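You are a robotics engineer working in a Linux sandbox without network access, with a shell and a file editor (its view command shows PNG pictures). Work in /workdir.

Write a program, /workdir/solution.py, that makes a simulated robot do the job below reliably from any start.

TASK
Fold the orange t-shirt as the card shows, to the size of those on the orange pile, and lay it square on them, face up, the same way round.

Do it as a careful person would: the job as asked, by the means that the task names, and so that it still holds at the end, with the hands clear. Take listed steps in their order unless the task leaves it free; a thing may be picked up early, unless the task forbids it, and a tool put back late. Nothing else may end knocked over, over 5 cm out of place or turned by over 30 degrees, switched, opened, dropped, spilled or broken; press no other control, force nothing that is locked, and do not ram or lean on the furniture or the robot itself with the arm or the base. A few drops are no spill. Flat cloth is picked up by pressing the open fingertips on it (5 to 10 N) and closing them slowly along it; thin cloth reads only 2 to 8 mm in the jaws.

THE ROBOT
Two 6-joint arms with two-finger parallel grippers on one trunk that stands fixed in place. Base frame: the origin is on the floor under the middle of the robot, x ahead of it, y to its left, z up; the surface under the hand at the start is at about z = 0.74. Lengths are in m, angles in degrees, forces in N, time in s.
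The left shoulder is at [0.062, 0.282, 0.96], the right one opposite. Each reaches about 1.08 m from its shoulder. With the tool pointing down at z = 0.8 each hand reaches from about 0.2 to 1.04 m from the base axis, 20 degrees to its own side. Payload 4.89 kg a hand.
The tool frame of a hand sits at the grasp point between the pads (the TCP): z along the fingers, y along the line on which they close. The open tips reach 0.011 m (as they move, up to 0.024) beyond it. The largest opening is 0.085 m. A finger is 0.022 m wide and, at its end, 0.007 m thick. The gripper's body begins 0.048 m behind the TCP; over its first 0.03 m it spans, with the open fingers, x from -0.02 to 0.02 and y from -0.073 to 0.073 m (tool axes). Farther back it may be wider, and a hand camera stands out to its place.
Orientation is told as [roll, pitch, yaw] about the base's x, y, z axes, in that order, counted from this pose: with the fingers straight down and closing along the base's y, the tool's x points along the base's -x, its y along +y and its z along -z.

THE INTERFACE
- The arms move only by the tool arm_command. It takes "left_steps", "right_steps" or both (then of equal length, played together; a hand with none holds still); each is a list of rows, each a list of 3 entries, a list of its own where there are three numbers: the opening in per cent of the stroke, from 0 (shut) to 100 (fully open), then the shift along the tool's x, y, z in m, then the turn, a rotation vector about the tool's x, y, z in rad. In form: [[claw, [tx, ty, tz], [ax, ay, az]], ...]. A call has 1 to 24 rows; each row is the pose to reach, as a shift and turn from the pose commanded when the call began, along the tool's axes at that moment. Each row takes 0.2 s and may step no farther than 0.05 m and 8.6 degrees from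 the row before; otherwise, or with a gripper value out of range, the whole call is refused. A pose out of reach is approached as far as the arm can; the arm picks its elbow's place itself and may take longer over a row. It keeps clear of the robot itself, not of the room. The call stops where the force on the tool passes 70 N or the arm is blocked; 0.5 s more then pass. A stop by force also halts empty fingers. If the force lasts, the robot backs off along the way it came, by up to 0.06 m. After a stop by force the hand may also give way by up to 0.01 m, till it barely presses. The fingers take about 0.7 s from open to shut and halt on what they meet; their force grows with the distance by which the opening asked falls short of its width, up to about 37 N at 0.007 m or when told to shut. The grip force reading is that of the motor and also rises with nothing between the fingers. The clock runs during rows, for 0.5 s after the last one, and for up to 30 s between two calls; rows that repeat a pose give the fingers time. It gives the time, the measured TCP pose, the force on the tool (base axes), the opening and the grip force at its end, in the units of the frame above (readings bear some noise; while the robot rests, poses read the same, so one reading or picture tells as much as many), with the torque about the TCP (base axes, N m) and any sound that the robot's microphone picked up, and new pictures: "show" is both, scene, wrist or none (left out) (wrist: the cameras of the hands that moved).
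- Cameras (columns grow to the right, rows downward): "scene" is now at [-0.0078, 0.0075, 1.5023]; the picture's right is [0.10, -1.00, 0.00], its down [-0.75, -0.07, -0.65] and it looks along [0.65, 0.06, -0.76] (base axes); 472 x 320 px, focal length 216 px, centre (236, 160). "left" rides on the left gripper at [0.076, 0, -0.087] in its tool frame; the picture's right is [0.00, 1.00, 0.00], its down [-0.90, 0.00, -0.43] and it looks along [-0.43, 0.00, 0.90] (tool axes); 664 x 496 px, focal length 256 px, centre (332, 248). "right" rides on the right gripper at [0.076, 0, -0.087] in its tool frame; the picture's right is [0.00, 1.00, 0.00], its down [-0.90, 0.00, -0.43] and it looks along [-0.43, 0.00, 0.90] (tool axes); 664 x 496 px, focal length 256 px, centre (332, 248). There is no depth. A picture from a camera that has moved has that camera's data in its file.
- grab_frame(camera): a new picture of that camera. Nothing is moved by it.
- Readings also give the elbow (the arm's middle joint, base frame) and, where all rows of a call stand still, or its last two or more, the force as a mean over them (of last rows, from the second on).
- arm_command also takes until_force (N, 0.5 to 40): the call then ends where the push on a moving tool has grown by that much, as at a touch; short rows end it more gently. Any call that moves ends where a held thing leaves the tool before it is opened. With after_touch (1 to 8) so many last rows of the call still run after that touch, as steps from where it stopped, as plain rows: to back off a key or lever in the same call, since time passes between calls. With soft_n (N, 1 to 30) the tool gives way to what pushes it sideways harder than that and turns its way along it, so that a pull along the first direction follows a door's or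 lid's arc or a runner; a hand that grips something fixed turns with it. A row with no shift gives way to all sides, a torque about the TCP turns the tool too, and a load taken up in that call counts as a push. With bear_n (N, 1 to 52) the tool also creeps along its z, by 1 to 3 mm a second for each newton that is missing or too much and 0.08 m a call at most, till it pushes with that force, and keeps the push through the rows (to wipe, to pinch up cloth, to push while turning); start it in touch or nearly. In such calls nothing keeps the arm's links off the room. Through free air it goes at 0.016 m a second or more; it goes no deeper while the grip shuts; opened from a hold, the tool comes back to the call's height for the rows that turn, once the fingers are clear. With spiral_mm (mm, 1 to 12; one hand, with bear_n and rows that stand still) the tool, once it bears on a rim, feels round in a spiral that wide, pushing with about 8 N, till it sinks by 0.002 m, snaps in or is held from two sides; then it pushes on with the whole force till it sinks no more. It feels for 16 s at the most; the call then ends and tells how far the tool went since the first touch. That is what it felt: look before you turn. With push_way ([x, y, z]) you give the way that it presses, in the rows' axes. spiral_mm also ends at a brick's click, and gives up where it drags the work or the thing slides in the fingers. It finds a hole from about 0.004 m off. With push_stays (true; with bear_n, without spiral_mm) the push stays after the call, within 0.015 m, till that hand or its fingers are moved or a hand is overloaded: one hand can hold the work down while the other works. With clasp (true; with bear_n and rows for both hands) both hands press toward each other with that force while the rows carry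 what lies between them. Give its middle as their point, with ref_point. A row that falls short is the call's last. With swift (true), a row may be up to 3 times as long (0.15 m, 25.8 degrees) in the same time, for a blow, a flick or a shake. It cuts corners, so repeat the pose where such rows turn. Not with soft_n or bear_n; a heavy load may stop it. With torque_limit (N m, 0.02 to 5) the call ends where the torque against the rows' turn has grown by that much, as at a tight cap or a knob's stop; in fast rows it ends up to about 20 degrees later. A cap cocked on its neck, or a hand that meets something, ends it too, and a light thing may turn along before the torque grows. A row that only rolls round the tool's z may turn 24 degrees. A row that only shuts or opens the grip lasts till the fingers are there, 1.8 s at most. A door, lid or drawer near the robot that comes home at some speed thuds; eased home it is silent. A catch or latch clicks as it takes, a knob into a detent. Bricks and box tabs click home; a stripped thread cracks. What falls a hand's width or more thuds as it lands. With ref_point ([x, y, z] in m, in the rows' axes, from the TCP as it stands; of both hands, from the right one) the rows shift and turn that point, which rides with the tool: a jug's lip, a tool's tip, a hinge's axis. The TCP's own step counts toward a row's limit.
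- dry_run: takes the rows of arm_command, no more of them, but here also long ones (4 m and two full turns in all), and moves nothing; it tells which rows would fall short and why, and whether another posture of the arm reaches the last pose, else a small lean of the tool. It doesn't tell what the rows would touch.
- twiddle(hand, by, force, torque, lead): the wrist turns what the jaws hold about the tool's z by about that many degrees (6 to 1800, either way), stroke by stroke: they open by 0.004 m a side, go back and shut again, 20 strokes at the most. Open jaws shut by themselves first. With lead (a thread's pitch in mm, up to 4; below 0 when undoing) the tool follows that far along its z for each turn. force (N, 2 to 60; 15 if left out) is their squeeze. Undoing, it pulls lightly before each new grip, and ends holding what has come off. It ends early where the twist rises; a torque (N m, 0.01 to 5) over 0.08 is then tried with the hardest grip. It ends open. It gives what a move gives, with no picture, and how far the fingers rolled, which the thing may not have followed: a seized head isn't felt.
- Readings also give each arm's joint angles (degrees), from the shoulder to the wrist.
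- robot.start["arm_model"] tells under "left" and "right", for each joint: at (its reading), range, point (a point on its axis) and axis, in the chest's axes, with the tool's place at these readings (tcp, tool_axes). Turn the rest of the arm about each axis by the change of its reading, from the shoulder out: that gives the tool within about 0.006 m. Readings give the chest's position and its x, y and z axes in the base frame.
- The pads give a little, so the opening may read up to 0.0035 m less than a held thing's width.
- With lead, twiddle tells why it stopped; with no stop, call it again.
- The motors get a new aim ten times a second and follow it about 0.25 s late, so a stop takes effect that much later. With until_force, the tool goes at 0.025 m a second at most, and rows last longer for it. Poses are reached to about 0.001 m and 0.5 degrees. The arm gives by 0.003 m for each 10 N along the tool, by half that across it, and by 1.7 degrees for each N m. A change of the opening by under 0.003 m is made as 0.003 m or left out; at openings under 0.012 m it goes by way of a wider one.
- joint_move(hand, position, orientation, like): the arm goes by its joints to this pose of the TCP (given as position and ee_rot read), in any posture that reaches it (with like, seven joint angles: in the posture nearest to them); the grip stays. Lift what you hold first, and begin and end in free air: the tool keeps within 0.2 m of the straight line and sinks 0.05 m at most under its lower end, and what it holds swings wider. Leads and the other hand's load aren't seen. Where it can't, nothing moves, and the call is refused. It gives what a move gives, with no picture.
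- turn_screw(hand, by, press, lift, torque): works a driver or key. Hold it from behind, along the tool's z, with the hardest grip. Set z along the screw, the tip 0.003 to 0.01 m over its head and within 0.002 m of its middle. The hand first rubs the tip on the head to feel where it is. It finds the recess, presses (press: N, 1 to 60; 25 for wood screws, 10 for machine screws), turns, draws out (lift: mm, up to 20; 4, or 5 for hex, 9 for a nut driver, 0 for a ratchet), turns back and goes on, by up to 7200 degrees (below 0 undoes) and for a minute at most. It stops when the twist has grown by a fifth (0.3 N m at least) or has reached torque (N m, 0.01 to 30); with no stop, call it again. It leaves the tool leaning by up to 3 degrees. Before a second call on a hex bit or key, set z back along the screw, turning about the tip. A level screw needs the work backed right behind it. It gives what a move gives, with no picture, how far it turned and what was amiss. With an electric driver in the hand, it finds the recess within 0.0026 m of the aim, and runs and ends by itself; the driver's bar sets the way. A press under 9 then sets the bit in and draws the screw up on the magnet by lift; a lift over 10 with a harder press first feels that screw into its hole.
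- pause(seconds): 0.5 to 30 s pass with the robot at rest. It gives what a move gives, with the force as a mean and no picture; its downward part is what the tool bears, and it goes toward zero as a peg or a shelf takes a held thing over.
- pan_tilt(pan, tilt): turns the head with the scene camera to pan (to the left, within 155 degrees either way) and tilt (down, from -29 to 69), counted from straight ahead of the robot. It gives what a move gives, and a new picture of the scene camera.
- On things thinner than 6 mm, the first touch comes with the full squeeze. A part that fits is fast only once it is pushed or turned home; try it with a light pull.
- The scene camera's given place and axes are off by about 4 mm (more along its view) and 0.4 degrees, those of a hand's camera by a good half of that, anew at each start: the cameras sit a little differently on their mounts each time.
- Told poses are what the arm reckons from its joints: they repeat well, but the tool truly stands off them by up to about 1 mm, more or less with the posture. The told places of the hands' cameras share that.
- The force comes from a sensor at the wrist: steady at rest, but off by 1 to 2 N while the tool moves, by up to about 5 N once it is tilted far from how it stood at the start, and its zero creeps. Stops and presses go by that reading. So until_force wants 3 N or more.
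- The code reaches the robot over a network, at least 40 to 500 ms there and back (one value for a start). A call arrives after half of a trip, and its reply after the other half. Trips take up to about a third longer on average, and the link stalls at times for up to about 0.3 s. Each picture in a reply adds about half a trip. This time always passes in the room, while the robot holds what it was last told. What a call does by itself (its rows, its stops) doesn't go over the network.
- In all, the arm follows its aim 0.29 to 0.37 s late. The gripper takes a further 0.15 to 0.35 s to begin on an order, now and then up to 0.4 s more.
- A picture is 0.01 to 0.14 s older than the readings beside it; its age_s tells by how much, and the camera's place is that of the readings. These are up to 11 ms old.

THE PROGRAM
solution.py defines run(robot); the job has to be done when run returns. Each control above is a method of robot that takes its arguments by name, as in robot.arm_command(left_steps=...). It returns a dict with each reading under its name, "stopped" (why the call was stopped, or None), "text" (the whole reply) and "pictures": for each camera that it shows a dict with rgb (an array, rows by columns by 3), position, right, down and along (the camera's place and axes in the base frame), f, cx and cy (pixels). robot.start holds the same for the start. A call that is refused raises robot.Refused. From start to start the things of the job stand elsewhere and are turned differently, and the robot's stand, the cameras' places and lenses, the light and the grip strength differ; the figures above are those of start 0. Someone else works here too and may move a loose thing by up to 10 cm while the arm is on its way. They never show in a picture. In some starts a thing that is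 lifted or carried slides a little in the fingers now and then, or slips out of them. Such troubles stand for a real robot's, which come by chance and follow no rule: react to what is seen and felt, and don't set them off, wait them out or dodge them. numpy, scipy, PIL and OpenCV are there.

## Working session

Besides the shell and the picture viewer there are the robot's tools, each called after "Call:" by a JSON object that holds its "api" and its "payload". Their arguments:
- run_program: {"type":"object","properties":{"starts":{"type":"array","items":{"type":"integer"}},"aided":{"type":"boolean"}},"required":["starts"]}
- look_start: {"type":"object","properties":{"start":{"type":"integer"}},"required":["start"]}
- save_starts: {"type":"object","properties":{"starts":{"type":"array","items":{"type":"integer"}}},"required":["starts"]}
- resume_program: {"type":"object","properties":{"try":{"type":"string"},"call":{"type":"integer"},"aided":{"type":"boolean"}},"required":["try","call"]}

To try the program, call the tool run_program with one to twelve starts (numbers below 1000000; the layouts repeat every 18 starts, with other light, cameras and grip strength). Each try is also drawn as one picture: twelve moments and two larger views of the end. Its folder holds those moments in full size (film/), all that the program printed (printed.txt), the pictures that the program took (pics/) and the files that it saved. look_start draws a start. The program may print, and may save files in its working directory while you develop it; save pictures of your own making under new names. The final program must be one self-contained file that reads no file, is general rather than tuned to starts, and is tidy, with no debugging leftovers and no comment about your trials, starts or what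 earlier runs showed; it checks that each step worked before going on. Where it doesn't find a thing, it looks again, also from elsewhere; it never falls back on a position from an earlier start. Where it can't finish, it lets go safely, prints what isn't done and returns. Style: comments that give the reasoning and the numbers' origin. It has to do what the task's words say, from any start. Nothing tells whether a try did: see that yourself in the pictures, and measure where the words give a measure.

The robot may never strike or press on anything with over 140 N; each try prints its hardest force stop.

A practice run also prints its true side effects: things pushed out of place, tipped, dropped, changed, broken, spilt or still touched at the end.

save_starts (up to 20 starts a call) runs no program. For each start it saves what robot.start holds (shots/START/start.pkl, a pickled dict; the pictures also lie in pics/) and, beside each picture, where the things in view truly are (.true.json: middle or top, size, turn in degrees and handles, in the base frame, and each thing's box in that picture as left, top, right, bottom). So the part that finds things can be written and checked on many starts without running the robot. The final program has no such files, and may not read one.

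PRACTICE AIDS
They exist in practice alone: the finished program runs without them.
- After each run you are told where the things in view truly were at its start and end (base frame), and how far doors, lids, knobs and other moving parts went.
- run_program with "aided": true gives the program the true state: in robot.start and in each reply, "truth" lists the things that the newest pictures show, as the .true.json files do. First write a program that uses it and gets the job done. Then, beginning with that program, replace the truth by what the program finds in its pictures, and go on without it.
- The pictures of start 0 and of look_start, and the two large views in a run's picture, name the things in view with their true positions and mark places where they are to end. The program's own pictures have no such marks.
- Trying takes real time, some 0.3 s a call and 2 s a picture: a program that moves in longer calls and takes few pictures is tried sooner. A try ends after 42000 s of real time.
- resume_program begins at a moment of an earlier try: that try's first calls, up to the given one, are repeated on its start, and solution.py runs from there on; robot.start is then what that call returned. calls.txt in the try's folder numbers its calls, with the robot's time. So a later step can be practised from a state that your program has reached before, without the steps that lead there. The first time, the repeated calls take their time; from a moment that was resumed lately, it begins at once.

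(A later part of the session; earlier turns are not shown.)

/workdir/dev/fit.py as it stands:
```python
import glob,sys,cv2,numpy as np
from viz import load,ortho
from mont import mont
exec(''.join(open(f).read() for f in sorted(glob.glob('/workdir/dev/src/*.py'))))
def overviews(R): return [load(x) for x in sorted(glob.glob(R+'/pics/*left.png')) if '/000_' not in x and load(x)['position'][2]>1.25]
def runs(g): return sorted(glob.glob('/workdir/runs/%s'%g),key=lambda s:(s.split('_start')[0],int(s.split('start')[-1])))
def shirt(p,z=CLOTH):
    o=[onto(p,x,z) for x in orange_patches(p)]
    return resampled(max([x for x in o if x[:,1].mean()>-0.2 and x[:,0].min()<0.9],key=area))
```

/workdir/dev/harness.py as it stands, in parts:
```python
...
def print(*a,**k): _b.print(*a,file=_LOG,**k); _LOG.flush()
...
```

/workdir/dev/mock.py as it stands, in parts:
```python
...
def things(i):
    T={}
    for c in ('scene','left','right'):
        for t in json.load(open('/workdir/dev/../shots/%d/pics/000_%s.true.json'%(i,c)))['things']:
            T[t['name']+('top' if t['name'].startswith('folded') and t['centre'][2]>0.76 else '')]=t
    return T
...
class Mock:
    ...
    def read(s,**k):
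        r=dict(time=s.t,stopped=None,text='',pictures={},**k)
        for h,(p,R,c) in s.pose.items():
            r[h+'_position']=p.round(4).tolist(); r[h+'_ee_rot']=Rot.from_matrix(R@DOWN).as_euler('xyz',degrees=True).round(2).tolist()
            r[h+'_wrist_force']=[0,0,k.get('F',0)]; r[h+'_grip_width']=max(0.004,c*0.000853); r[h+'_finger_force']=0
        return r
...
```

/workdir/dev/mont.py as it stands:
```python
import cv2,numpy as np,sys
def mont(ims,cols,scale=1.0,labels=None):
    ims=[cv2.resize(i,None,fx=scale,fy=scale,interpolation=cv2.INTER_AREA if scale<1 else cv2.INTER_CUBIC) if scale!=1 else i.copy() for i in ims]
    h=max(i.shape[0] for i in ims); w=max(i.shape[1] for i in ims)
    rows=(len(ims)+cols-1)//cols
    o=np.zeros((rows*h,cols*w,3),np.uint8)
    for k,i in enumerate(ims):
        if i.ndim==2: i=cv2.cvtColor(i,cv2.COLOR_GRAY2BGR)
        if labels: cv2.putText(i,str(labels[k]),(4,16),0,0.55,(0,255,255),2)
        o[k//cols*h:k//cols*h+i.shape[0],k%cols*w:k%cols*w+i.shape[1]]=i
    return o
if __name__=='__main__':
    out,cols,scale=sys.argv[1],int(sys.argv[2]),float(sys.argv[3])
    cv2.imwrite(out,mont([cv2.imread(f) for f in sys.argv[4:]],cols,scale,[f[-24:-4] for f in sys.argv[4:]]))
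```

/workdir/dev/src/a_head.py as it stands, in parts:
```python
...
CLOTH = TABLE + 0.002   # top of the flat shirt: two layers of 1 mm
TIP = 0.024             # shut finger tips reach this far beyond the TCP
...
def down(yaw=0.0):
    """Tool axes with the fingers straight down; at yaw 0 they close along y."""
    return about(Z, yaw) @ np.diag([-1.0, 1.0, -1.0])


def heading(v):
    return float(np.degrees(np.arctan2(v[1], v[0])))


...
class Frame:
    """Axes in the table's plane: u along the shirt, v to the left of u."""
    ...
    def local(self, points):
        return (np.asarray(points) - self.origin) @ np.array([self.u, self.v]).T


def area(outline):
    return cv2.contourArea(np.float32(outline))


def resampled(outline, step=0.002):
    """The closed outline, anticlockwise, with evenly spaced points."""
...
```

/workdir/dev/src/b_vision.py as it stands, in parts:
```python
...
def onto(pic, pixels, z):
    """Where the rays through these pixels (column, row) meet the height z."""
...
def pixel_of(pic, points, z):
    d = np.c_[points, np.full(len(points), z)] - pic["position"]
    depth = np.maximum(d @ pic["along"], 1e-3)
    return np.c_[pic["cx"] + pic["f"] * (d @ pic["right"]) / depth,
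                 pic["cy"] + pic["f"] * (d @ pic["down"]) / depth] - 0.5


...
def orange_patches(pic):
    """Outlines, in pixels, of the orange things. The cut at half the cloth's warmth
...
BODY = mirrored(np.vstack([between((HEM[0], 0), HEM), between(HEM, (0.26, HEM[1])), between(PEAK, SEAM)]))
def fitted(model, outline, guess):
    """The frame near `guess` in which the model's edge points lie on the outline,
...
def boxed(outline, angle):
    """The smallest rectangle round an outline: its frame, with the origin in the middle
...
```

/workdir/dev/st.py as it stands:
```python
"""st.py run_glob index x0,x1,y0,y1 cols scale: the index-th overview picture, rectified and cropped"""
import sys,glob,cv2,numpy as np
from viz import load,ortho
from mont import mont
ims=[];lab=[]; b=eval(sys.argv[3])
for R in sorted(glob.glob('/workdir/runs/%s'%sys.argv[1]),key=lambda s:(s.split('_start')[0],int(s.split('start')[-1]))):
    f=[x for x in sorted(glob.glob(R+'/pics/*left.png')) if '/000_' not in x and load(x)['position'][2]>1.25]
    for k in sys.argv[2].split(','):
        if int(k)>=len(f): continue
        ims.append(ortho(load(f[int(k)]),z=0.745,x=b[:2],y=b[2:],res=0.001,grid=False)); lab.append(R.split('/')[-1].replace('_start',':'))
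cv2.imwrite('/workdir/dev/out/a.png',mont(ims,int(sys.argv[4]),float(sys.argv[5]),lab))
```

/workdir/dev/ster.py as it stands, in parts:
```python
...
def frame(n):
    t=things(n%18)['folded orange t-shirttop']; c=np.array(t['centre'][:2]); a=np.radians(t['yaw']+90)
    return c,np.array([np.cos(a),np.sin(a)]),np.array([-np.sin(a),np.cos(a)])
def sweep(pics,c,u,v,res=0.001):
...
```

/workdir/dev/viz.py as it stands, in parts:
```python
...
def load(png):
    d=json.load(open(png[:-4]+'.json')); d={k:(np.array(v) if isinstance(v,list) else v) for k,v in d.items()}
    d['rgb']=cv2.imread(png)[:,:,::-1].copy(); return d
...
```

View /workdir/dev/out/a.png

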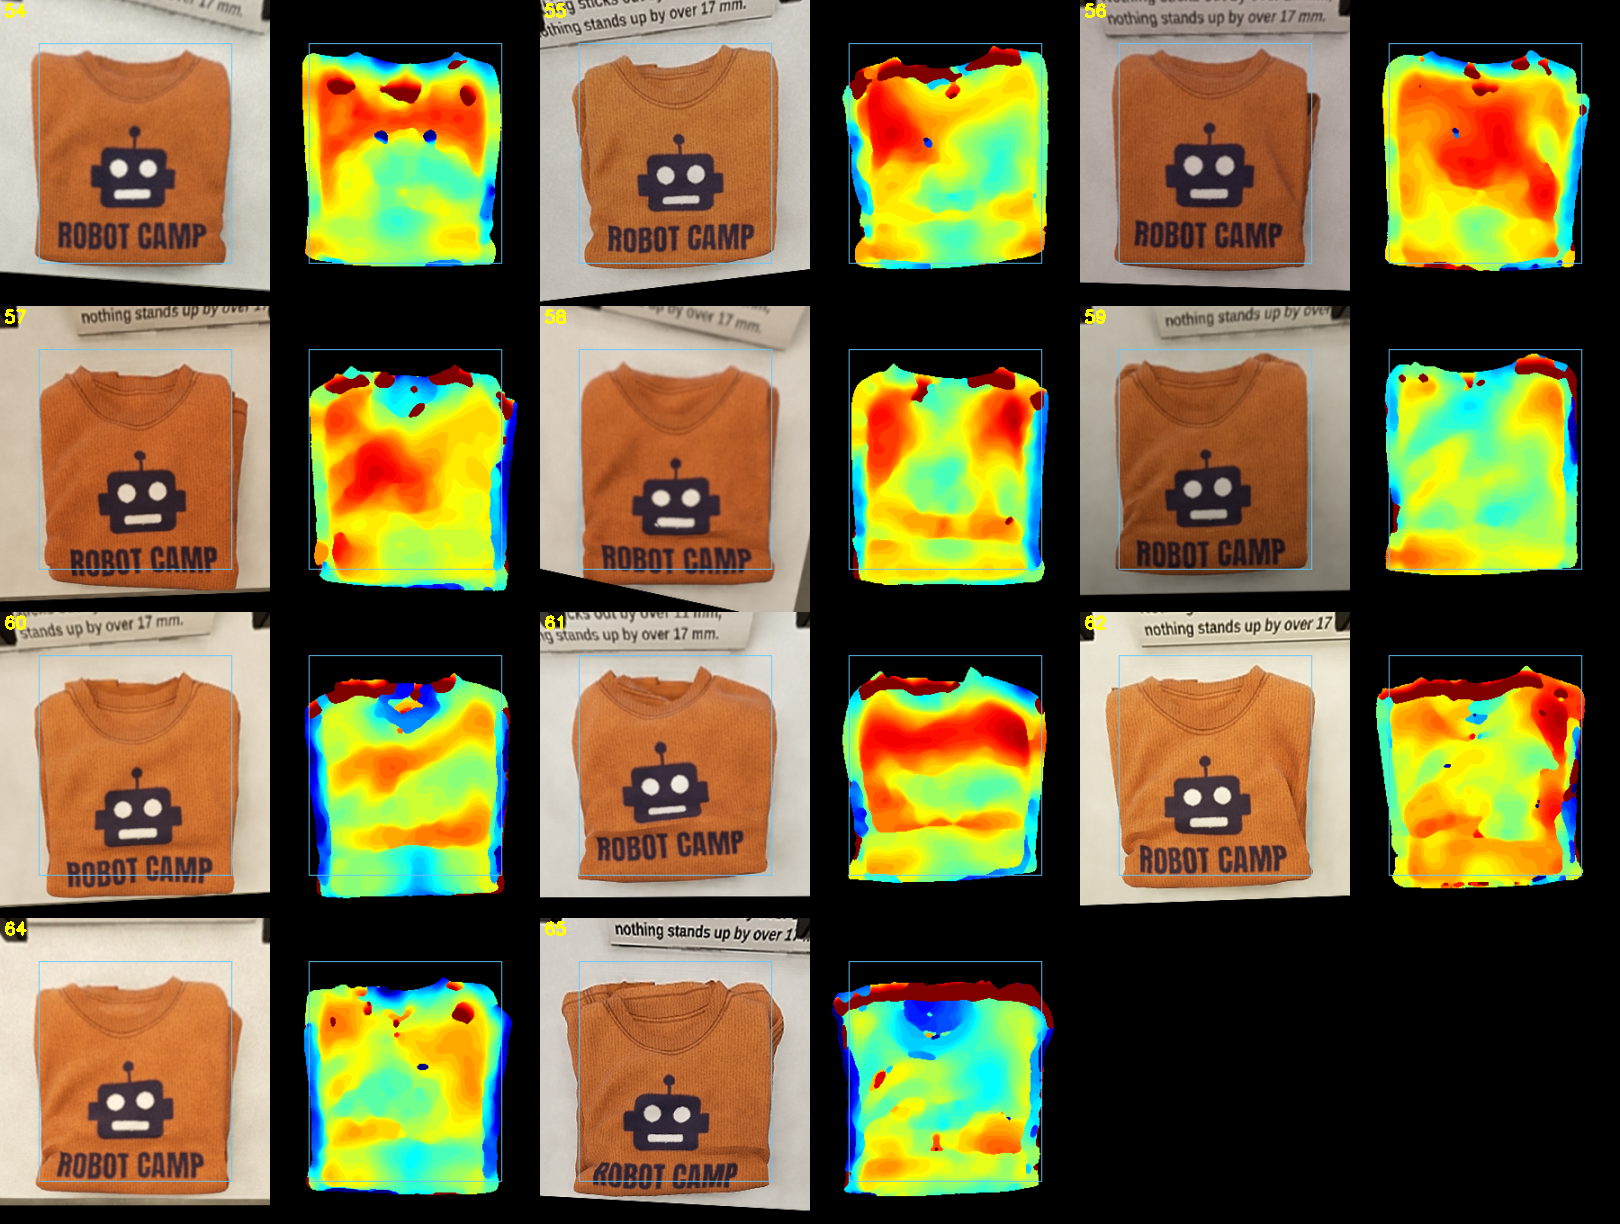

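```bash
cd /workdir/dev; python - <<'E'
import json,numpy as np,re,glob
src=open('harness.py').read(); exec(re.search(r'_STARTS=.*',src).group(0))
for n in range(54,66):
    q=[]
    for h in('left','right'):
        d=json.load(open('../runs/025_start%d/pics/000_%s.json'%(n,h))); q+=list(np.array(d['position'])+(0.076,0,-0.087))
    e=np.linalg.norm(_STARTS-q,axis=1); print(n,n%18,e.argmin(),e.min().round(3))
E
grep -h "note lay\|^pack" ../runs/025_start6[045]/log.txt; head -c 600 ../runs/025_start60/calls.txt
```

```text
54 0 0 0.05
55 1 16 0.08
56 2 14 0.099
57 3 15 0.056
58 4 13 0.105
59 5 15 0.091
60 6 10 0.098
61 7 11 0.088
62 8 8 0.026
63 9 0 0.158
64 10 16 0.069
65 11 10 0.092
pack [ 0.423  -0.0014] -0.06864959442930581 0.2510391181752455 0.21975072268104623 0.03797988832141671
note lay 0.2524150425840452 0.0016879622043998385
pack [ 0.4227 -0.0011] 0.28482951152513075 0.24799179079231204 0.22270850728397862 -0.009094754188813964
note lay 0.25084090484471133 0.010424557026199637
pack [ 0.419  -0.0042] 0.23117798783598625 0.24534998442896663 0.2226978309152614 0.048367291624118534
note lay 0.25178885484595376 0.004219435208493556
1 2.3 s arm_command
2 2.4 s grab_frame
3 2.7 s grab_frame
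4 3.6 s grab_frame
5 6.6 s arm_command
6 8.4 s arm_command
7 9.7 s arm_command
8 11.1 s arm_command
9 16.8 s arm_command
10 17.9 s arm_command
11 22.5 s arm_command
12 27.0 s arm_command
13 28.6 s arm_command
14 30.1 s arm_command
15 33.2 s arm_command
16 33.4 s grab_frame
17 36.4 s arm_command
18 38.7 s arm_command
19 40.0 s arm_command
20 45.8 s arm_command
21 47.5 s arm_command
22 51.6 s arm_command
23 56.9 s arm_command
24 58.4 s arm_command
25 59.6 s arm_command
26 64.1 s arm_command
27 64.2 s grab_frame
28 67.9 s arm_command
29 70
```

```bash
cd /workdir/dev; cat > t6.py <<'E'
from fit import *
from ster import frame
import re,ast
np.set_printoptions(precision=3,suppress=True,linewidth=200)
for R in runs(sys.argv[1]):
    n=int(R.split('start')[-1]); c,u,v=frame(n); loc=lambda P:np.c_[(np.atleast_2d(P)[:,:2]-c)@u,(np.atleast_2d(P)[:,:2]-c)@v]
    L=open(R+'/log.txt').read().split('\n')
    if not any(l.startswith('note lay') for l in L): continue
    ps=[load(x) for x in sorted(glob.glob(R+'/pics/*right.png'))[1:]]; ps=[p for p in ps if p['position'][2]>1.17 and abs(p['along'][2]+0.9)<0.03]
    p=ps[-2]; o=max([onto(p,q,0.765) for q in orange_patches(p) if np.linalg.norm(onto(p,q,0.765).mean(0)-c)<0.06],key=area)
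    f,l,w=boxed(o,0)
    k=[i for i,x in enumerate(L) if x.startswith('note lay')][0]
    rel=[x for x in L[k:] if x.startswith('#') and re.search(r'w0\.03[78]',x)][0]
    tips=[]
    for m in re.finditer(r'[lr] (\[.*?\]) (\[.*?\])',rel):
        pos,rot=eval(m.group(1)),eval(m.group(2)); ax=Rotation.from_euler('xyz',rot,degrees=True).as_matrix()@down(); tips.append(np.array(pos)+TIP*ax[:,2])
    bite=[x for x in L[:k] if x.startswith('#')][-1]
    tr=[ast.literal_eval(x.strip()[6:]) for x in L[k:] if x.startswith('   truth')]; tr=[t for t in tr if t['top_z']<0.9][0]
    print(n,'pile o',loc(f.origin)[0],'ang %.1f l %.3f w %.3f'%(f.angle-heading(u),l,w),'tips',loc(np.array(tips)).ravel(),'w',re.findall(r' w([\d.]+)',bite),'\n     corners',loc(np.array(tr['corners'])).ravel(),'neck',loc(tr['neck'])[0],tr['top_z'])
E
python t6.py '025_*'
```

```text
54 pile o [-0.116  0.001] ang 0.2 l 0.236 w 0.213 tips [-0.093  0.078 -0.093 -0.076] w ['0.0072', '0.0075'] 
     corners [ 0.097  0.107 -0.116  0.101 -0.124 -0.098  0.098 -0.097] neck [ 0.105 -0.003] 0.817
55 pile o [-0.117 -0.005] ang 1.0 l 0.236 w 0.214 tips [-0.096  0.068 -0.093 -0.078] w ['0.0076', '0.0060'] 
     corners [-0.122  0.093 -0.108 -0.101  0.104 -0.102  0.079  0.108] neck [0.099 0.002] 0.822
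56 pile o [-0.118  0.001] ang 0.2 l 0.238 w 0.214 tips [-0.098  0.077 -0.096 -0.076] w ['0.0076', '0.0072'] 
     corners [ 0.098  0.102 -0.117  0.104 -0.124 -0.093  0.091 -0.1  ] neck [0.106 0.003] 0.819
57 pile o [-0.123 -0.007] ang 0.9 l 0.241 w 0.218 tips [-0.099  0.075 -0.097 -0.087] w ['0.0087', '0.0107'] 
     corners [-0.128  0.093 -0.139 -0.106  0.067 -0.125  0.096  0.08 ] neck [0.094 0.004] 0.817
58 pile o [-0.124 -0.005] ang -0.3 l 0.237 w 0.213 tips [-0.099  0.076 -0.101 -0.085] w ['0.0076', '0.0080'] 
     corners [ 0.082  0.094 -0.128  0.099 -0.131 -0.1    0.086 -0.106] neck [0.093 0.002] 0.825
59 pile o [-0.12  -0.001] ang 0.2 l 0.236 w 0.214 tips [-0.094  0.076 -0.093 -0.077] w ['0.0081', '0.0072'] 
     corners [ 0.104  0.099 -0.12   0.104 -0.119 -0.098  0.112 -0.092] neck [0.096 0.017] 0.817
60 pile o [-0.121 -0.007] ang 0.7 l 0.237 w 0.214 tips [-0.11   0.076 -0.106 -0.089] w ['0.0079', '0.0072'] 
     corners [ 0.066  0.119 -0.142  0.096 -0.139 -0.102  0.076 -0.11 ] neck [0.084 0.003] 0.816
61 pile o [-0.118 -0.005] ang 0.7 l 0.236 w 0.212 tips [-0.095  0.074 -0.093 -0.083] w ['0.0073', '0.0073'] 
     corners [ 0.084  0.105 -0.127  0.105 -0.119 -0.095  0.081 -0.104] neck [0.077 0.02 ] 0.825
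62 pile o [-0.123 -0.007] ang 1.2 l 0.240 w 0.215 tips [-0.098  0.071 -0.094 -0.084] w ['0.0076', '0.0076'] 
     corners [ 0.091  0.118 -0.124  0.098 -0.113 -0.103  0.093 -0.092] neck [0.094 0.015] 0.82
64 pile o [-0.121 -0.003] ang -0.3 l 0.236 w 0.213 tips [-0.1    0.081 -0.098 -0.086] w ['0.0080', '0.0076'] 
     corners [ 0.083  0.108 -0.126  0.106 -0.13  -0.096  0.08  -0.108] neck [0.095 0.016] 0.816
65 pile o [-0.117 -0.003] ang 0.8 l 0.237 w 0.213 tips [-0.102  0.081 -0.101 -0.085] w ['0.0087', '0.0072'] 
     corners [ 0.083  0.127 -0.135  0.109 -0.127 -0.103  0.107 -0.106] neck [0.075 0.006] 0.818
```

```bash
cd /workdir/dev; python st.py '025_*' 5 0.40,0.76,-0.14,0.14 6 1.0; cp out/a.png out/b.png; python st.py '025_*' 2 0.36,1.0,-0.32,0.42 4 0.55
```

```text
(no output)
```

View /workdir/dev/out/b.png

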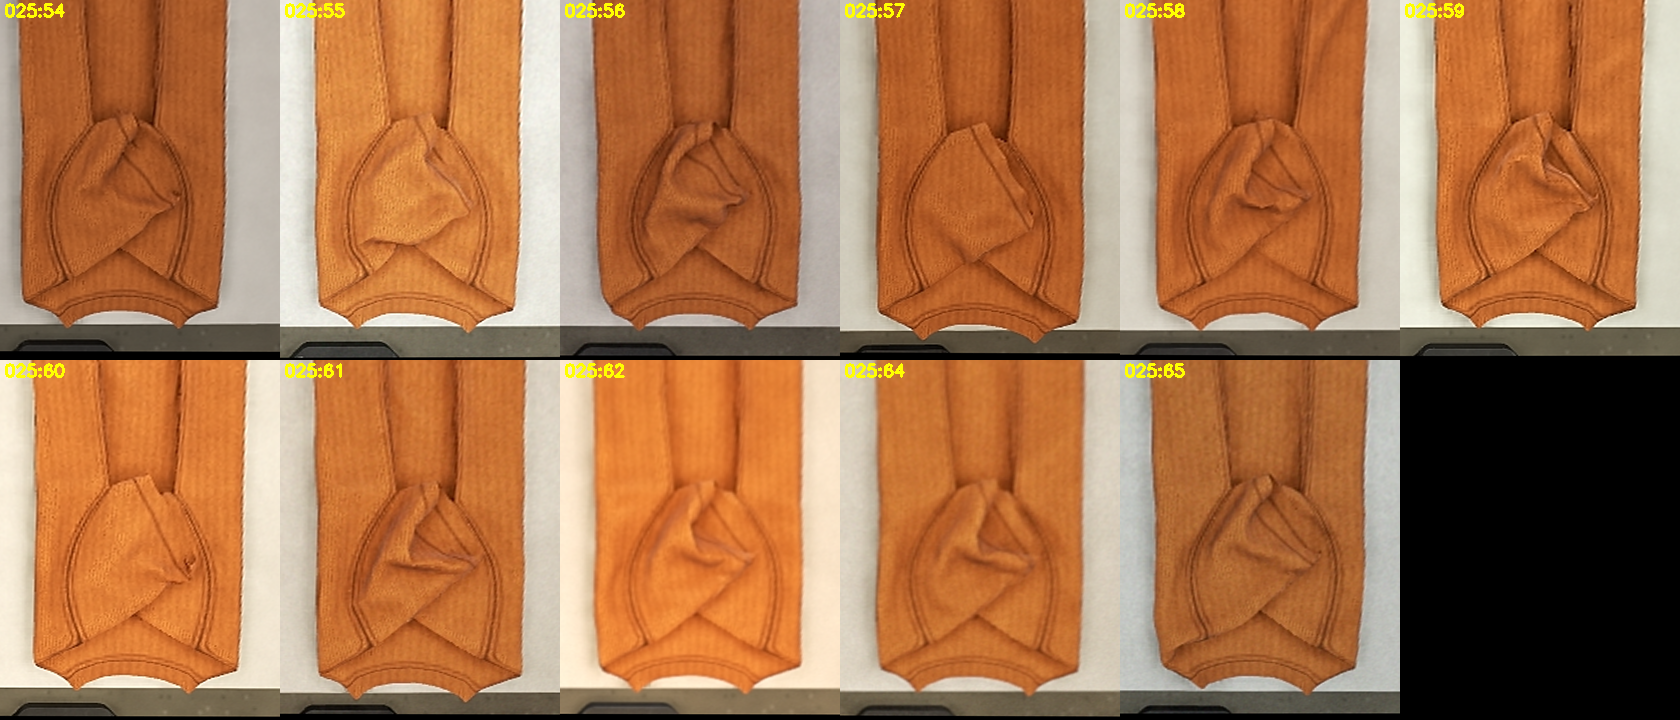

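View /workdir/dev/out/a.png

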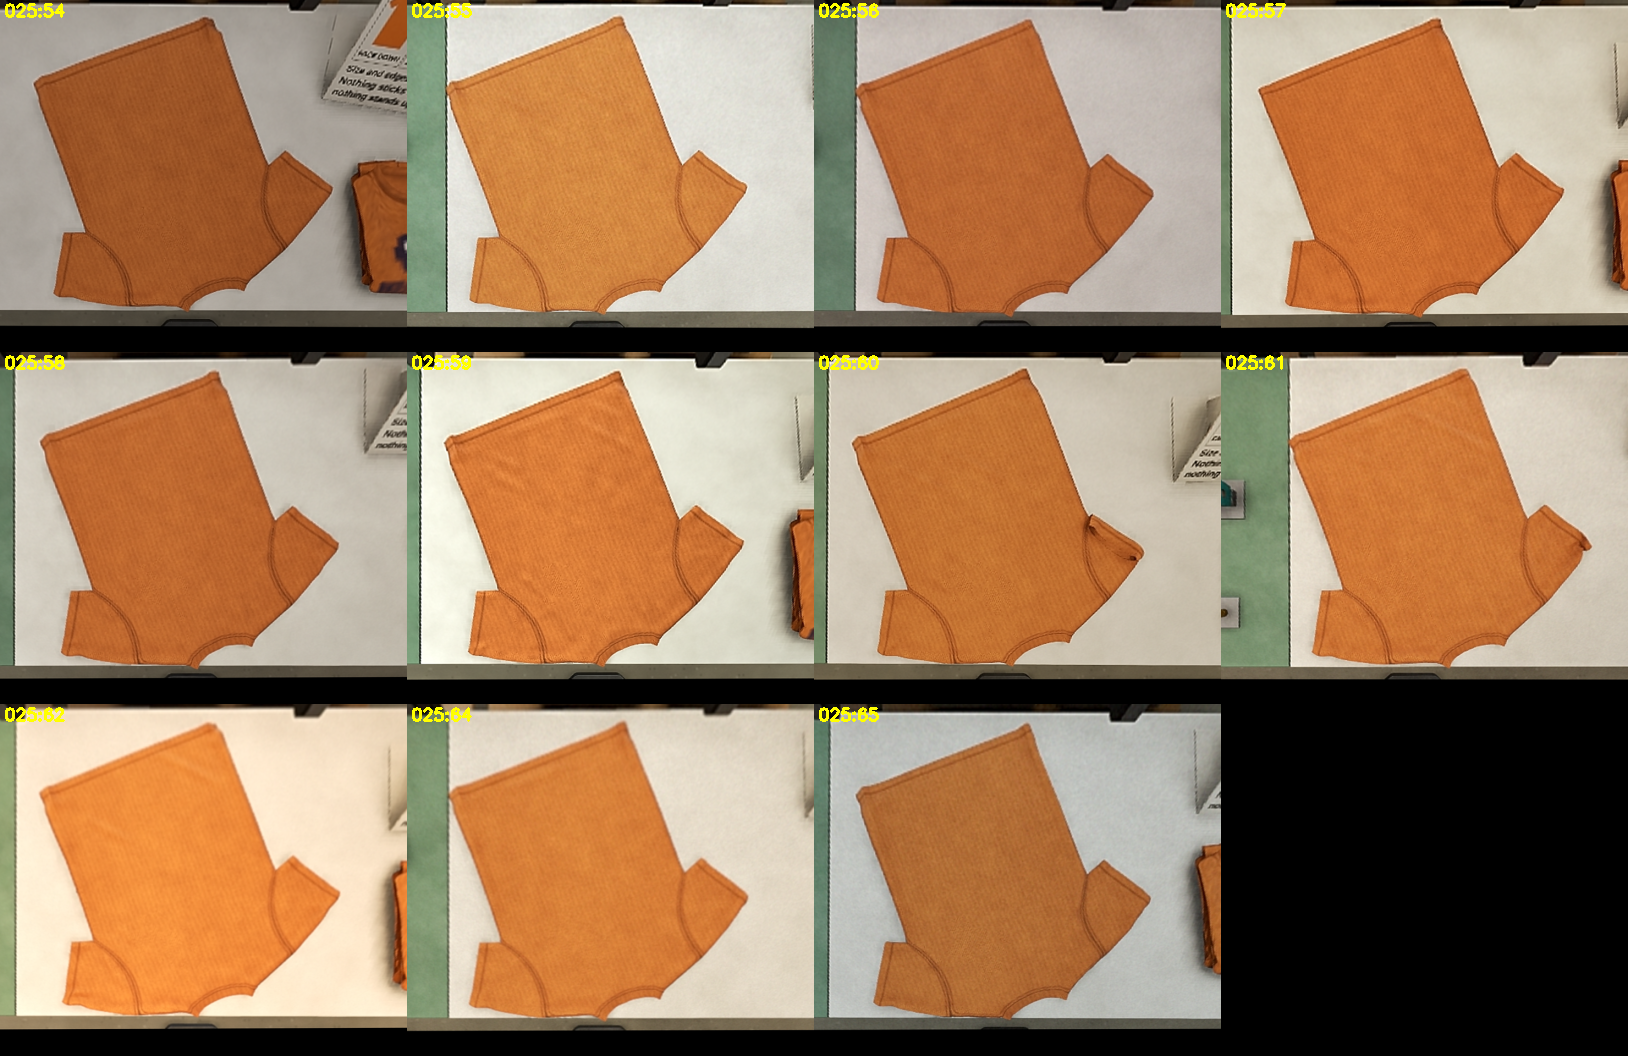

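```bash
cd /workdir/dev; cat > t7.py <<'E'
from ster import *
ims=[]
for n in (54,58,61,65):
    R='/workdir/runs/025_start%d'%n; f=[load(x) for x in sorted(glob.glob(R+'/pics/*right.png'))[-6:]]
    c,u,v=frame(n); H=[sweep(f[k:k+3],c,u,v)[0] for k in (0,3)]
    row=[cv2.applyColorMap(np.uint8(np.clip((h-0.781)/0.045,0,1)*255),cv2.COLORMAP_JET) for h in H]
    d=H[1]-H[0]; row.append(cv2.applyColorMap(np.uint8(np.clip(d/0.024+0.5,0,1)*255),cv2.COLORMAP_JET))
    for im in row: cv2.rectangle(im,(150-107,170-122),(150+107,170+122),(255,255,255),1)
    ims.append(np.hstack([r[35:310,30:270] for r in row])); print(n,np.percentile(d[70:280,55:245],[2,10,50,90]))
cv2.imwrite('out/a.png',mont(ims,2,1))
E
python t7.py; grep until_force ../runs/025_start54/log.txt | cut -c1-200
```

```text
54 [-0.009 -0.005 -0.002  0.   ]
58 [-0.009 -0.005 -0.001  0.001]
61 [-0.013 -0.007 -0.003  0.   ]
65 [-0.009 -0.005  0.001  0.002]
#88 t181.7 real 5005 n1 {'until_force': 5} | r [0.491, -0.3866, 0.816] [0.3, 0.2, 3.9] F[1.5, -0.5, 1.5] w0.0472 g0
#91 t186.1 real 5090 n1 {'until_force': 5} | r [0.4824, -0.2668, 0.8166] [0.4, 0.2, 3.9] F[1.4, 0.7, 1.0] w0.0472 g0
#94 t192.3 real 5203 n1 {'until_force': 5} | r [0.562, -0.233, 0.8169] [0.1, 0.0, 94.1] F[1.1, -0.9, 1.4] w0.0472 g0
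#97 t196.9 real 5332 n1 {'until_force': 5} | r [0.5749, -0.4087, 0.8161] [0.1, -0.2, 94.1] F[2.0, -0.6, 1.3] w0.0472 g0
```

View /workdir/dev/out/a.png

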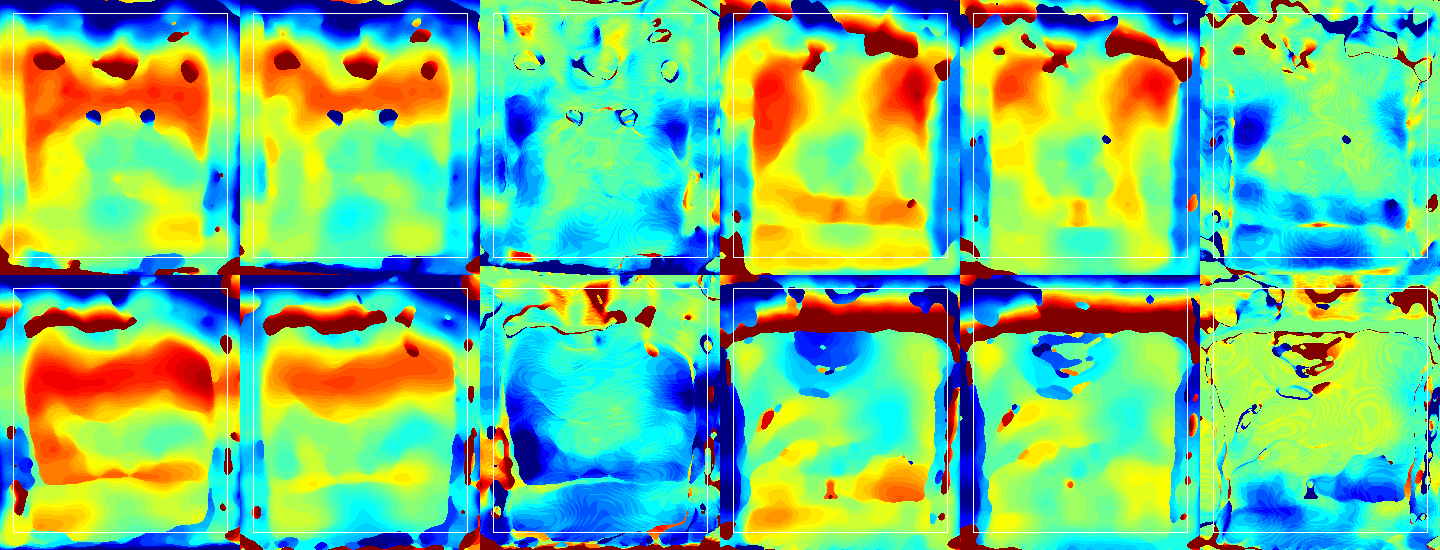

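```bash
cd /workdir/dev; grep -E -A8 "^#61 " ../runs/025_start57/log.txt | cut -c1-215; grep -B4 "left the" ../runs/020_start1/log.txt | cut -c1-215; cat > t5.py <<'E'
from fit import *
from mock import things
for R in runs('025_*'):
    n=int(R.split('start')[-1]); c=things(n%18).get('folding card'); tr=c['centre'][1]+0.16 if c else -0.321
    out=[]
    for f in sorted(glob.glob(R+'/pics/*.png'))[3:5]:
        p=load(f); d=[onto(p,q,0.845) for q in orange_patches(p)]; d=[x for x in d if 0.0008<area(x)<0.009 and 0.77<x[:,0].mean()<0.99 and x[:,1].max()<0]
        if d: x=max(d,key=lambda x:x[:,1].mean()); out.append('%s mean %.3f max %.3f a %.4f'%(f[-9:-4],x[:,1].mean()-tr,x[:,1].max()-tr,area(x)))
    print(n,round(tr,3),out)
E
python t5.py
```

```text
#61 t146.8 real 4557 n1 {'bear_n': 7} | l [0.8928, 0.0905, 0.767] [0.4, -8.3, -89.7] F[1.1, 0.6, 7.0] w0.0000 g14 | r [0.8936, -0.0875, 0.7697] [0.2, 8.2, -89.4] F[-0.1, -0.8, 7.3] w0.0064 g2
note retry ['left']
#62 t147.8 real 4596 n1  | l [0.8924, 0.0899, 0.7927] [0.2, -8.2, -89.7] F[0.3, 0.0, 0.2] w0.0000 g14
#63 t149.1 real 4638 n2  | l [0.886, 0.0923, 0.774] [-0.4, -8.1, -89.6] F[0.5, 0.2, 0.3] w0.0241 g0
#64 t150.5 real 4691 n3 {'bear_n': 7} | l [0.8863, 0.0911, 0.7674] [-0.3, -8.2, -89.6] F[0.2, 0.5, 3.9] w0.0241 g0
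#65 t152.0 real 4746 n3 {'bear_n': 7} | l [0.8865, 0.0912, 0.7671] [-0.2, -8.2, -89.6] F[-0.8, 0.5, 6.9] w0.0241 g0
#66 t153.7 real 4802 n1 {'bear_n': 7} | l [0.8867, 0.0903, 0.7672] [0.0, -7.9, -89.7] F[-0.5, 0.0, 6.6] w0.0020 g20
#67 t155.6 real 4871 n2  | l [0.8867, 0.0911, 0.7776] [-0.2, -7.7, -89.6] F[0.4, -0.2, 0.0] w0.0020 g20 | r [0.8928, -0.0875, 0.7788] [0.0, 8.2, -89.5] F[-1.0, -0.2, -1.1] w0.0009 g18
#68 t160.9 real 5074 n23  | l [0.4497, 0.0887, 0.8248] [33.1, -6.8, -93.9] F[0.5, -1.3, -0.8] w0.0020 g20 | r [0.4511, -0.0929, 0.8248] [33.3, 6.9, -85.3] F[-0.9, -0.6, -0.3] w0.0000 g13
#22 t65.1 real 1065 n23  | l [0.9388, 0.0262, 0.7682] [0.1, 16.1, 132.0] F[-0.4, -0.1, 3.2] w0.0256 g0 | r [0.6625, -0.1897, 0.7663] [0.2, 0.2, 112.2] F[0.0, -0.1, 2.6] w0.0252 g0
#23 t66.6 real 1096 n3 {'bear_n': 7} | l [0.9393, 0.0255, 0.7682] [0.0, 16.1, 132.0] F[-1.3, 0.3, 5.1] w0.0256 g0 | r [0.6626, -0.1898, 0.7659] [-0.2, 0.1, 112.2] F[-0.6, -0.1, 6.3] w0.0256 g0
#24 t72.5 real 1252 n1 {'bear_n': 7} | l [0.9402, 0.0254, 0.7686] [-0.3, 16.2, 131.9] F[0.5, -0.3, 6.8] w0.0057 g3 | r [0.663, -0.1895, 0.7662] [-0.6, 0.0, 112.1] F[0.7, -0.5, 6.4] w0.0036 g6
#25 t74.4 real 1296 n16  | l [0.9294, 0.0489, 0.8009] [3.7, 21.0, 132.8] F[-0.7, 0.2, -1.1] w0.0000 g18 | r [0.6379, -0.13, 0.8548] [-0.1, 10.6, 112.1] F[0.2, 0.2, -0.1] w0.0036 g6
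      >> stopped in row 5 (left hand): the held thing left the tool; the commanded pose is now the measured one ['stopped in row 5 (left hand): the held thing left the tool; the commanded pose is now the measured on
54 -0.179 ['_left mean -0.056 max -0.008 a 0.0045', 'right mean -0.110 max -0.087 a 0.0028']
55 -0.323 ['_left mean -0.062 max -0.008 a 0.0039', 'right mean -0.043 max -0.005 a 0.0050']
56 -0.338 ['_left mean -0.062 max -0.008 a 0.0036', 'right mean -0.041 max -0.002 a 0.0049']
57 -0.307 ['_left mean -0.059 max -0.005 a 0.0038', 'right mean -0.043 max -0.002 a 0.0053']
58 -0.245 ['_left mean -0.063 max -0.012 a 0.0043', 'right mean -0.043 max -0.001 a 0.0051']
59 -0.299 ['_left mean -0.058 max -0.006 a 0.0036', 'right mean -0.040 max -0.000 a 0.0049']
60 -0.235 ['_left mean -0.061 max -0.012 a 0.0039', 'right mean -0.043 max -0.003 a 0.0041']
61 -0.321 ['_left mean -0.075 max -0.019 a 0.0042', 'right mean -0.043 max -0.005 a 0.0049']
62 -0.286 ['_left mean -0.068 max -0.015 a 0.0040', 'right mean -0.040 max 0.001 a 0.0049']
63 -0.093 ['_left mean -0.055 max -0.018 a 0.0037', 'right mean -0.023 max 0.027 a 0.0051']
64 -0.302 ['_left mean -0.068 max -0.015 a 0.0040', 'right mean -0.045 max -0.006 a 0.0049']
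65 -0.276 ['_left mean -0.063 max -0.013 a 0.0038', 'right mean -0.039 max 0.002 a 0.0052']
```

```bash
cd /workdir/dev; ls ../runs/025_start61/pics | tail -16 | tr '\n' ' '; python - <<'E'
import glob,cv2
from mont import mont
ims=[]
for n in (54,61):
    f=sorted(glob.glob('../runs/025_start%d/pics/*.png'%n)); k=[i for i,x in enumerate(f) if 'scene' in x and '000_' not in x]
    for i in k: ims+= [cv2.imread(f[i-1]),cv2.resize(cv2.imread(f[i]),None,fx=1.4,fy=1.4)]
cv2.imwrite('out/a.png',mont(ims,2,0.8))
E
```

```text
109_left.json 109_left.png 110_right.json 110_right.png 112_right.json 112_right.png 114_right.json 114_right.png 116_right.json 116_right.png 132_right.json 132_right.png 134_right.json 134_right.png 136_right.json 136_right.png 
```

View /workdir/dev/out/a.png

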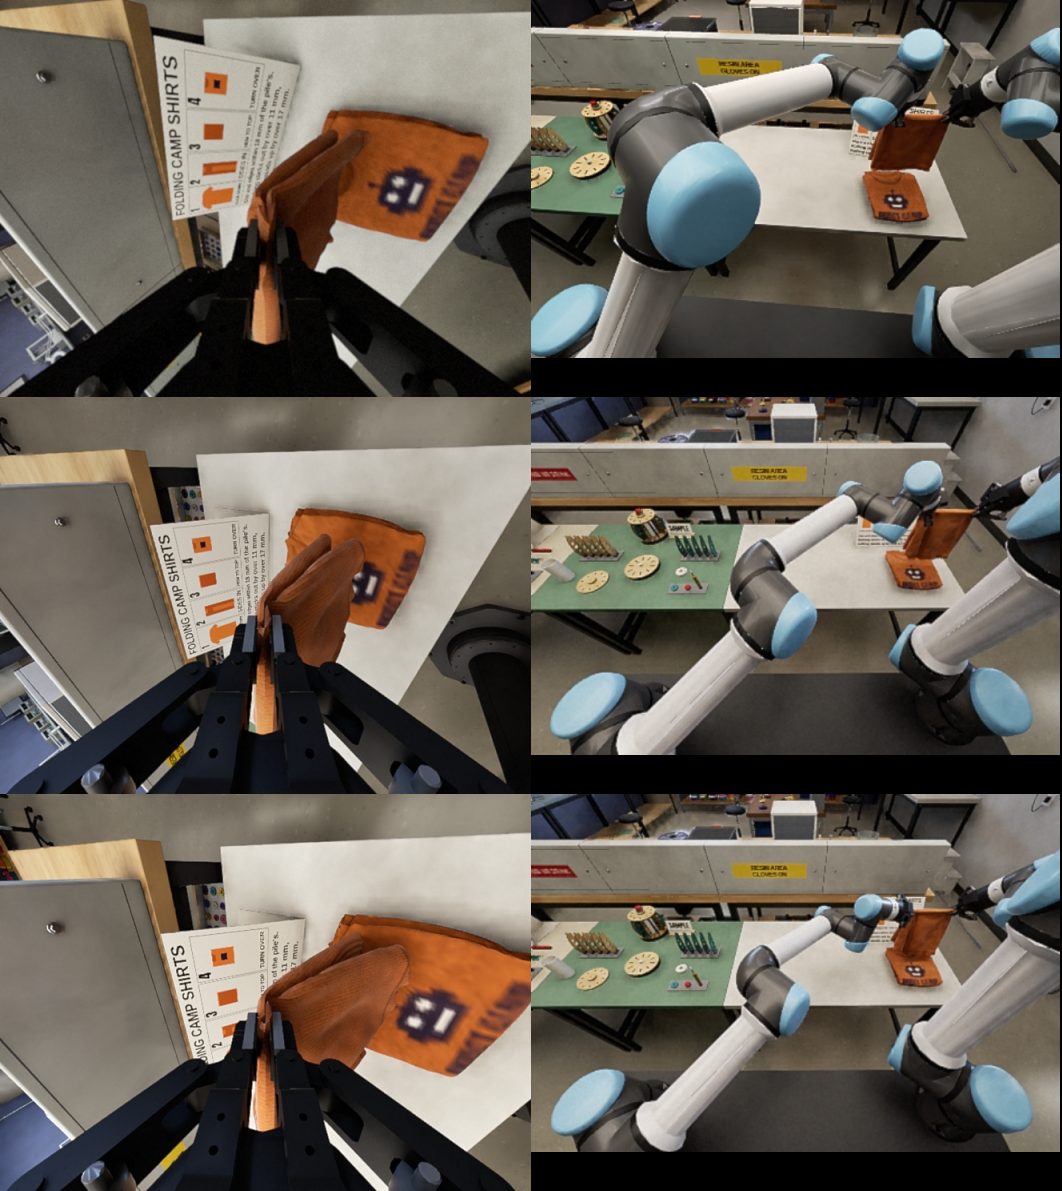

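```bash
cd /workdir/dev; cat > t8.py <<'E'
from fit import *
from ster import frame as tframe
np.set_printoptions(precision=3,suppress=True,linewidth=200)
def ink(p,o,z):
    q=np.int32(pixel_of(p,o,z)); m=cv2.erode(cv2.fillPoly(np.zeros(p['rgb'].shape[:2],'u1'),[q],1),np.ones((5,5)))
    rgb=np.float32(p['rgb']); k=(m>0)&(rgb[...,2]>0.85*rgb[...,0])
    return k.sum()/m.sum(), onto(p,np.argwhere(k)[:,::-1],z).mean(0) if k.any() else None
for R in runs('025_*'):
    ov=overviews(R); n=int(R.split('start')[-1])
    if len(ov)<8: continue
    S=[shirt(p) for p in ov[:7]]
    f1,m1=fitted(BODY[BODY[:,0]>0.25],S[1],Frame((0.376,0),21)); f2,m2=fitted(BODY,S[2],Frame((0.446,0.01),21))
    f3,m3=fitted(BODY[BODY[:,1]>-0.09],S[3],f2)
    print(n,'ink',[round(ink(p,s,CLOTH)[0],3) for p,s in zip(ov[:3],S)],'f1',f1.origin,round(f1.angle,1),np.percentile(m1,[50,90]),'f2',np.percentile(m2,[50,90,100]),'A %.3f'%area(S[2]),'f3',np.percentile(m3,[90]),'%.3f'%f3.local(S[3])[:,1].min(),'%.3f %.3f'%(f3.local(S[4])[:,1].max(),f3.local(S[4])[:,1].min()))
    b,l,w=boxed(S[6],0); print('    pack %.3f %.3f %.1f fill %.2f'%(l,w,b.angle,area(S[6])/l/w),end=' ')
    c,u,v=tframe(n)
    F=sorted(glob.glob(R+'/pics/*.png')); rs=[load(x) for x in F[3:] if 'right' in x]; top=[p for p in rs if p['position'][2]>1.17 and abs(p['along'][2]+0.9)<0.03]
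    get=lambda p,z:max([onto(p,q,z) for q in orange_patches(p) if np.linalg.norm(onto(p,q,z).mean(0)-c)<0.12],key=area)
    o=get(top[-2],0.765); f,l,w=boxed(o,0); o2=get(top[-1],0.79)
    e=f.local(o2); print('ink',f.local(ink(top[-2],o,0.781)[1]) if 0 else f.local(ink(top[-2],get(top[-2],0.781),0.781)[1]),f.local(ink(top[-1],get(top[-1],0.805),0.805)[1]),'edges',e.min(0)-(0,-w/2),e.max(0)-(l,w/2))
    k=[i for i,x in enumerate(F) if 'scene' in x and '000_' not in x][0]; p=load(F[k-1]); seen=resampled(max([onto(p,q,0.765) for q in orange_patches(p)],key=area))
    e=f.local(resampled(o))[::3]; model=e[(e[:,0]<0.02)&(e[:,1]<w/2-0.04)|(e[:,1]<0.02-w/2)&(e[:,0]<0.18)]
    res=[]
    for d in ((0,0),(0.07,0.07),(-0.07,0.07),(0.07,-0.07),(-0.07,-0.07),(0,0.1)):
        fits=[fitted(model,seen,Frame(f.origin+d+(a,b),f.angle)) for a in (0,-.07,.07) for b in (0,-.07,.07)]
        g,m=min(fits,key=lambda x:x[1].mean()); res.append((f.local(g.origin),round(g.angle-f.angle,1),round(m.mean(),4)))
    print('    ',res[0],[round(float(np.linalg.norm(r[0]-res[0][0])),3) for r in res[1:]])
E
python t8.py
```

```text
54 ink [np.float64(0.01), np.float64(0.0), np.float64(0.0)] f1 [0.399 0.016] 20.6 [0.001 0.002] f2 [0.002 0.006 0.011] A 0.183 f3 [0.006] -0.100 0.112 -0.098
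    pack 0.248 0.214 -0.1 fill 0.96 ink [0.075 0.008] [0.085 0.002] edges [-0.01  0.  ] [-0.003  0.006]
     (array([-0.004, -0.002]), -1.5, np.float64(0.0013)) [0.001, 0.001, 0.002, 0.002, 0.005]
55 ink [np.float64(0.011), np.float64(0.0), np.float64(0.0)] f1 [ 0.395 -0.001] 19.7 [0.001 0.002] f2 [0.002 0.005 0.007] A 0.184 f3 [0.004] -0.100 0.117 -0.095
    pack 0.245 0.224 -1.7 fill 0.90 ink [0.075 0.01 ] [ 0.078 -0.003] edges [-0.011 -0.005] [0.001 0.009]
     (array([-0.,  0.]), -1.0, np.float64(0.0012)) [0.0, 0.0, 0.0, 0.0, 0.006]
56 ink [np.float64(0.01), np.float64(0.0), np.float64(0.0)] f1 [ 0.385 -0.007] 19.3 [0.001 0.002] f2 [0.003 0.006 0.01 ] A 0.182 f3 [0.005] -0.099 0.110 -0.094
    pack 0.251 0.214 0.4 fill 0.89 ink [0.075 0.009] [0.087 0.006] edges [-0.013 -0.01 ] [-0.002  0.006]
     (array([1.113, 2.02 ]), -3.6, np.float64(0.029)) [0.087, 0.115, 0.121, 0.122, 0.078]
57 ink [np.float64(0.004), np.float64(0.0), np.float64(0.0)] f1 [0.392 0.002] 19.4 [0.001 0.003] f2 [0.001 0.003 0.004] A 0.187 f3 [0.004] -0.100 0.117 -0.098
    pack 0.252 0.229 2.3 fill 0.89 ink [0.075 0.026] [ 0.073 -0.002] edges [-0.027 -0.013] [-0.01   0.002]
     (array([0.001, 0.001]), -0.7, np.float64(0.0014)) [0.0, 0.0, 0.0, 0.0, 0.002]
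58 ink [np.float64(0.007), np.float64(0.0), np.float64(0.0)] f1 [ 0.384 -0.009] 21.3 [0.001 0.002] f2 [0.002 0.006 0.009] A 0.183 f3 [0.005] -0.109 0.116 -0.102
    pack 0.250 0.227 -1.4 fill 0.91 ink [0.076 0.01 ] [0.067 0.005] edges [-0.017 -0.004] [-0.009  0.003]
     (array([0.006, 0.002]), -2.0, np.float64(0.0015)) [0.0, 0.0, 0.0, 0.0, 0.006]
59 ink [np.float64(0.009), np.float64(0.0), np.float64(0.0)] f1 [ 0.385 -0.003] 19.9 [0.001 0.002] f2 [0.002 0.007 0.009] A 0.181 f3 [0.007] -0.099 0.118 -0.097
    pack 0.257 0.213 -0.6 fill 0.94 ink [0.076 0.009] [0.073 0.008] edges [-0.011  0.005] [0.003 0.007]
     (array([1.152, 1.904]), 135.4, np.float64(0.0145)) [0.004, 0.0, 0.001, 0.001, 0.006]
60 ink [np.float64(0.005), np.float64(0.0), np.float64(0.0)] f1 [0.391 0.004] 18.8 [0.001 0.002] f2 [0.002 0.006 0.008] A 0.180 f3 [0.005] -0.102 0.118 -0.099
    pack 0.251 0.228 -1.1 fill 0.89 ink [0.074 0.013] [0.061 0.001] edges [-0.026 -0.008] [-0.01   0.011]
     (array([1.147, 1.814]), -74.9, np.float64(0.0149)) [0.0, 0.0, 0.0, 0.0, 0.0]
61 ink [np.float64(0.005), np.float64(0.0), np.float64(0.0)] f1 [ 0.393 -0.067] 22.6 [0.002 0.004] f2 [0.001 0.003 0.006] A 0.187 f3 [0.003] -0.104 0.114 -0.101
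    pack 0.251 0.226 1.4 fill 0.89 ink [0.075 0.01 ] [0.083 0.014] edges [-0.013 -0.001] [-0.011  0.012]
     (array([1.14 , 1.903]), 128.5, np.float64(0.0148)) [0.007, 0.007, 0.151, 0.0, 0.005]
62 ink [np.float64(0.0), np.float64(0.0), np.float64(0.0)] f1 [ 0.393 -0.015] 22.3 [0.001 0.002] f2 [0.001 0.007 0.011] A 0.184 f3 [0.006] -0.106 0.108 -0.102
    pack 0.252 0.214 -1.7 fill 0.96 ink [0.074 0.012] [0.077 0.012] edges [-0.013  0.001] [-0.007  0.017]
     (array([1.167, 1.927]), -66.6, np.float64(0.0137)) [0.0, 0.0, 0.0, 0.171, 0.172]
64 ink [np.float64(0.003), np.float64(0.0), np.float64(0.0)] f1 [ 0.387 -0.016] 21.8 [0.001 0.002] f2 [0.002 0.006 0.009] A 0.184 f3 [0.008] -0.099 0.114 -0.097
    pack 0.247 0.232 -1.6 fill 0.92 ink [0.075 0.009] [0.075 0.007] edges [-0.019 -0.011] [-0.006  0.011]
     (array([1.085, 1.767]), 66.1, np.float64(0.0149)) [0.0, 0.0, 0.0, 0.0, 0.0]
65 ink [np.float64(0.01), np.float64(0.0), np.float64(0.0)] f1 [ 0.374 -0.006] 20.3 [0.001 0.002] f2 [0.005 0.01  0.013] A 0.179 f3 [0.008] -0.102 0.123 -0.097
    pack 0.240 0.231 -3.1 fill 0.91 ink [0.075 0.01 ] [0.049 0.012] edges [-0.022 -0.015] [-0.012  0.022]
     (array([-0.005, -0.004]), -0.2, np.float64(0.0015)) [0.002, 0.002, 0.002, 0.002, 0.009]
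```

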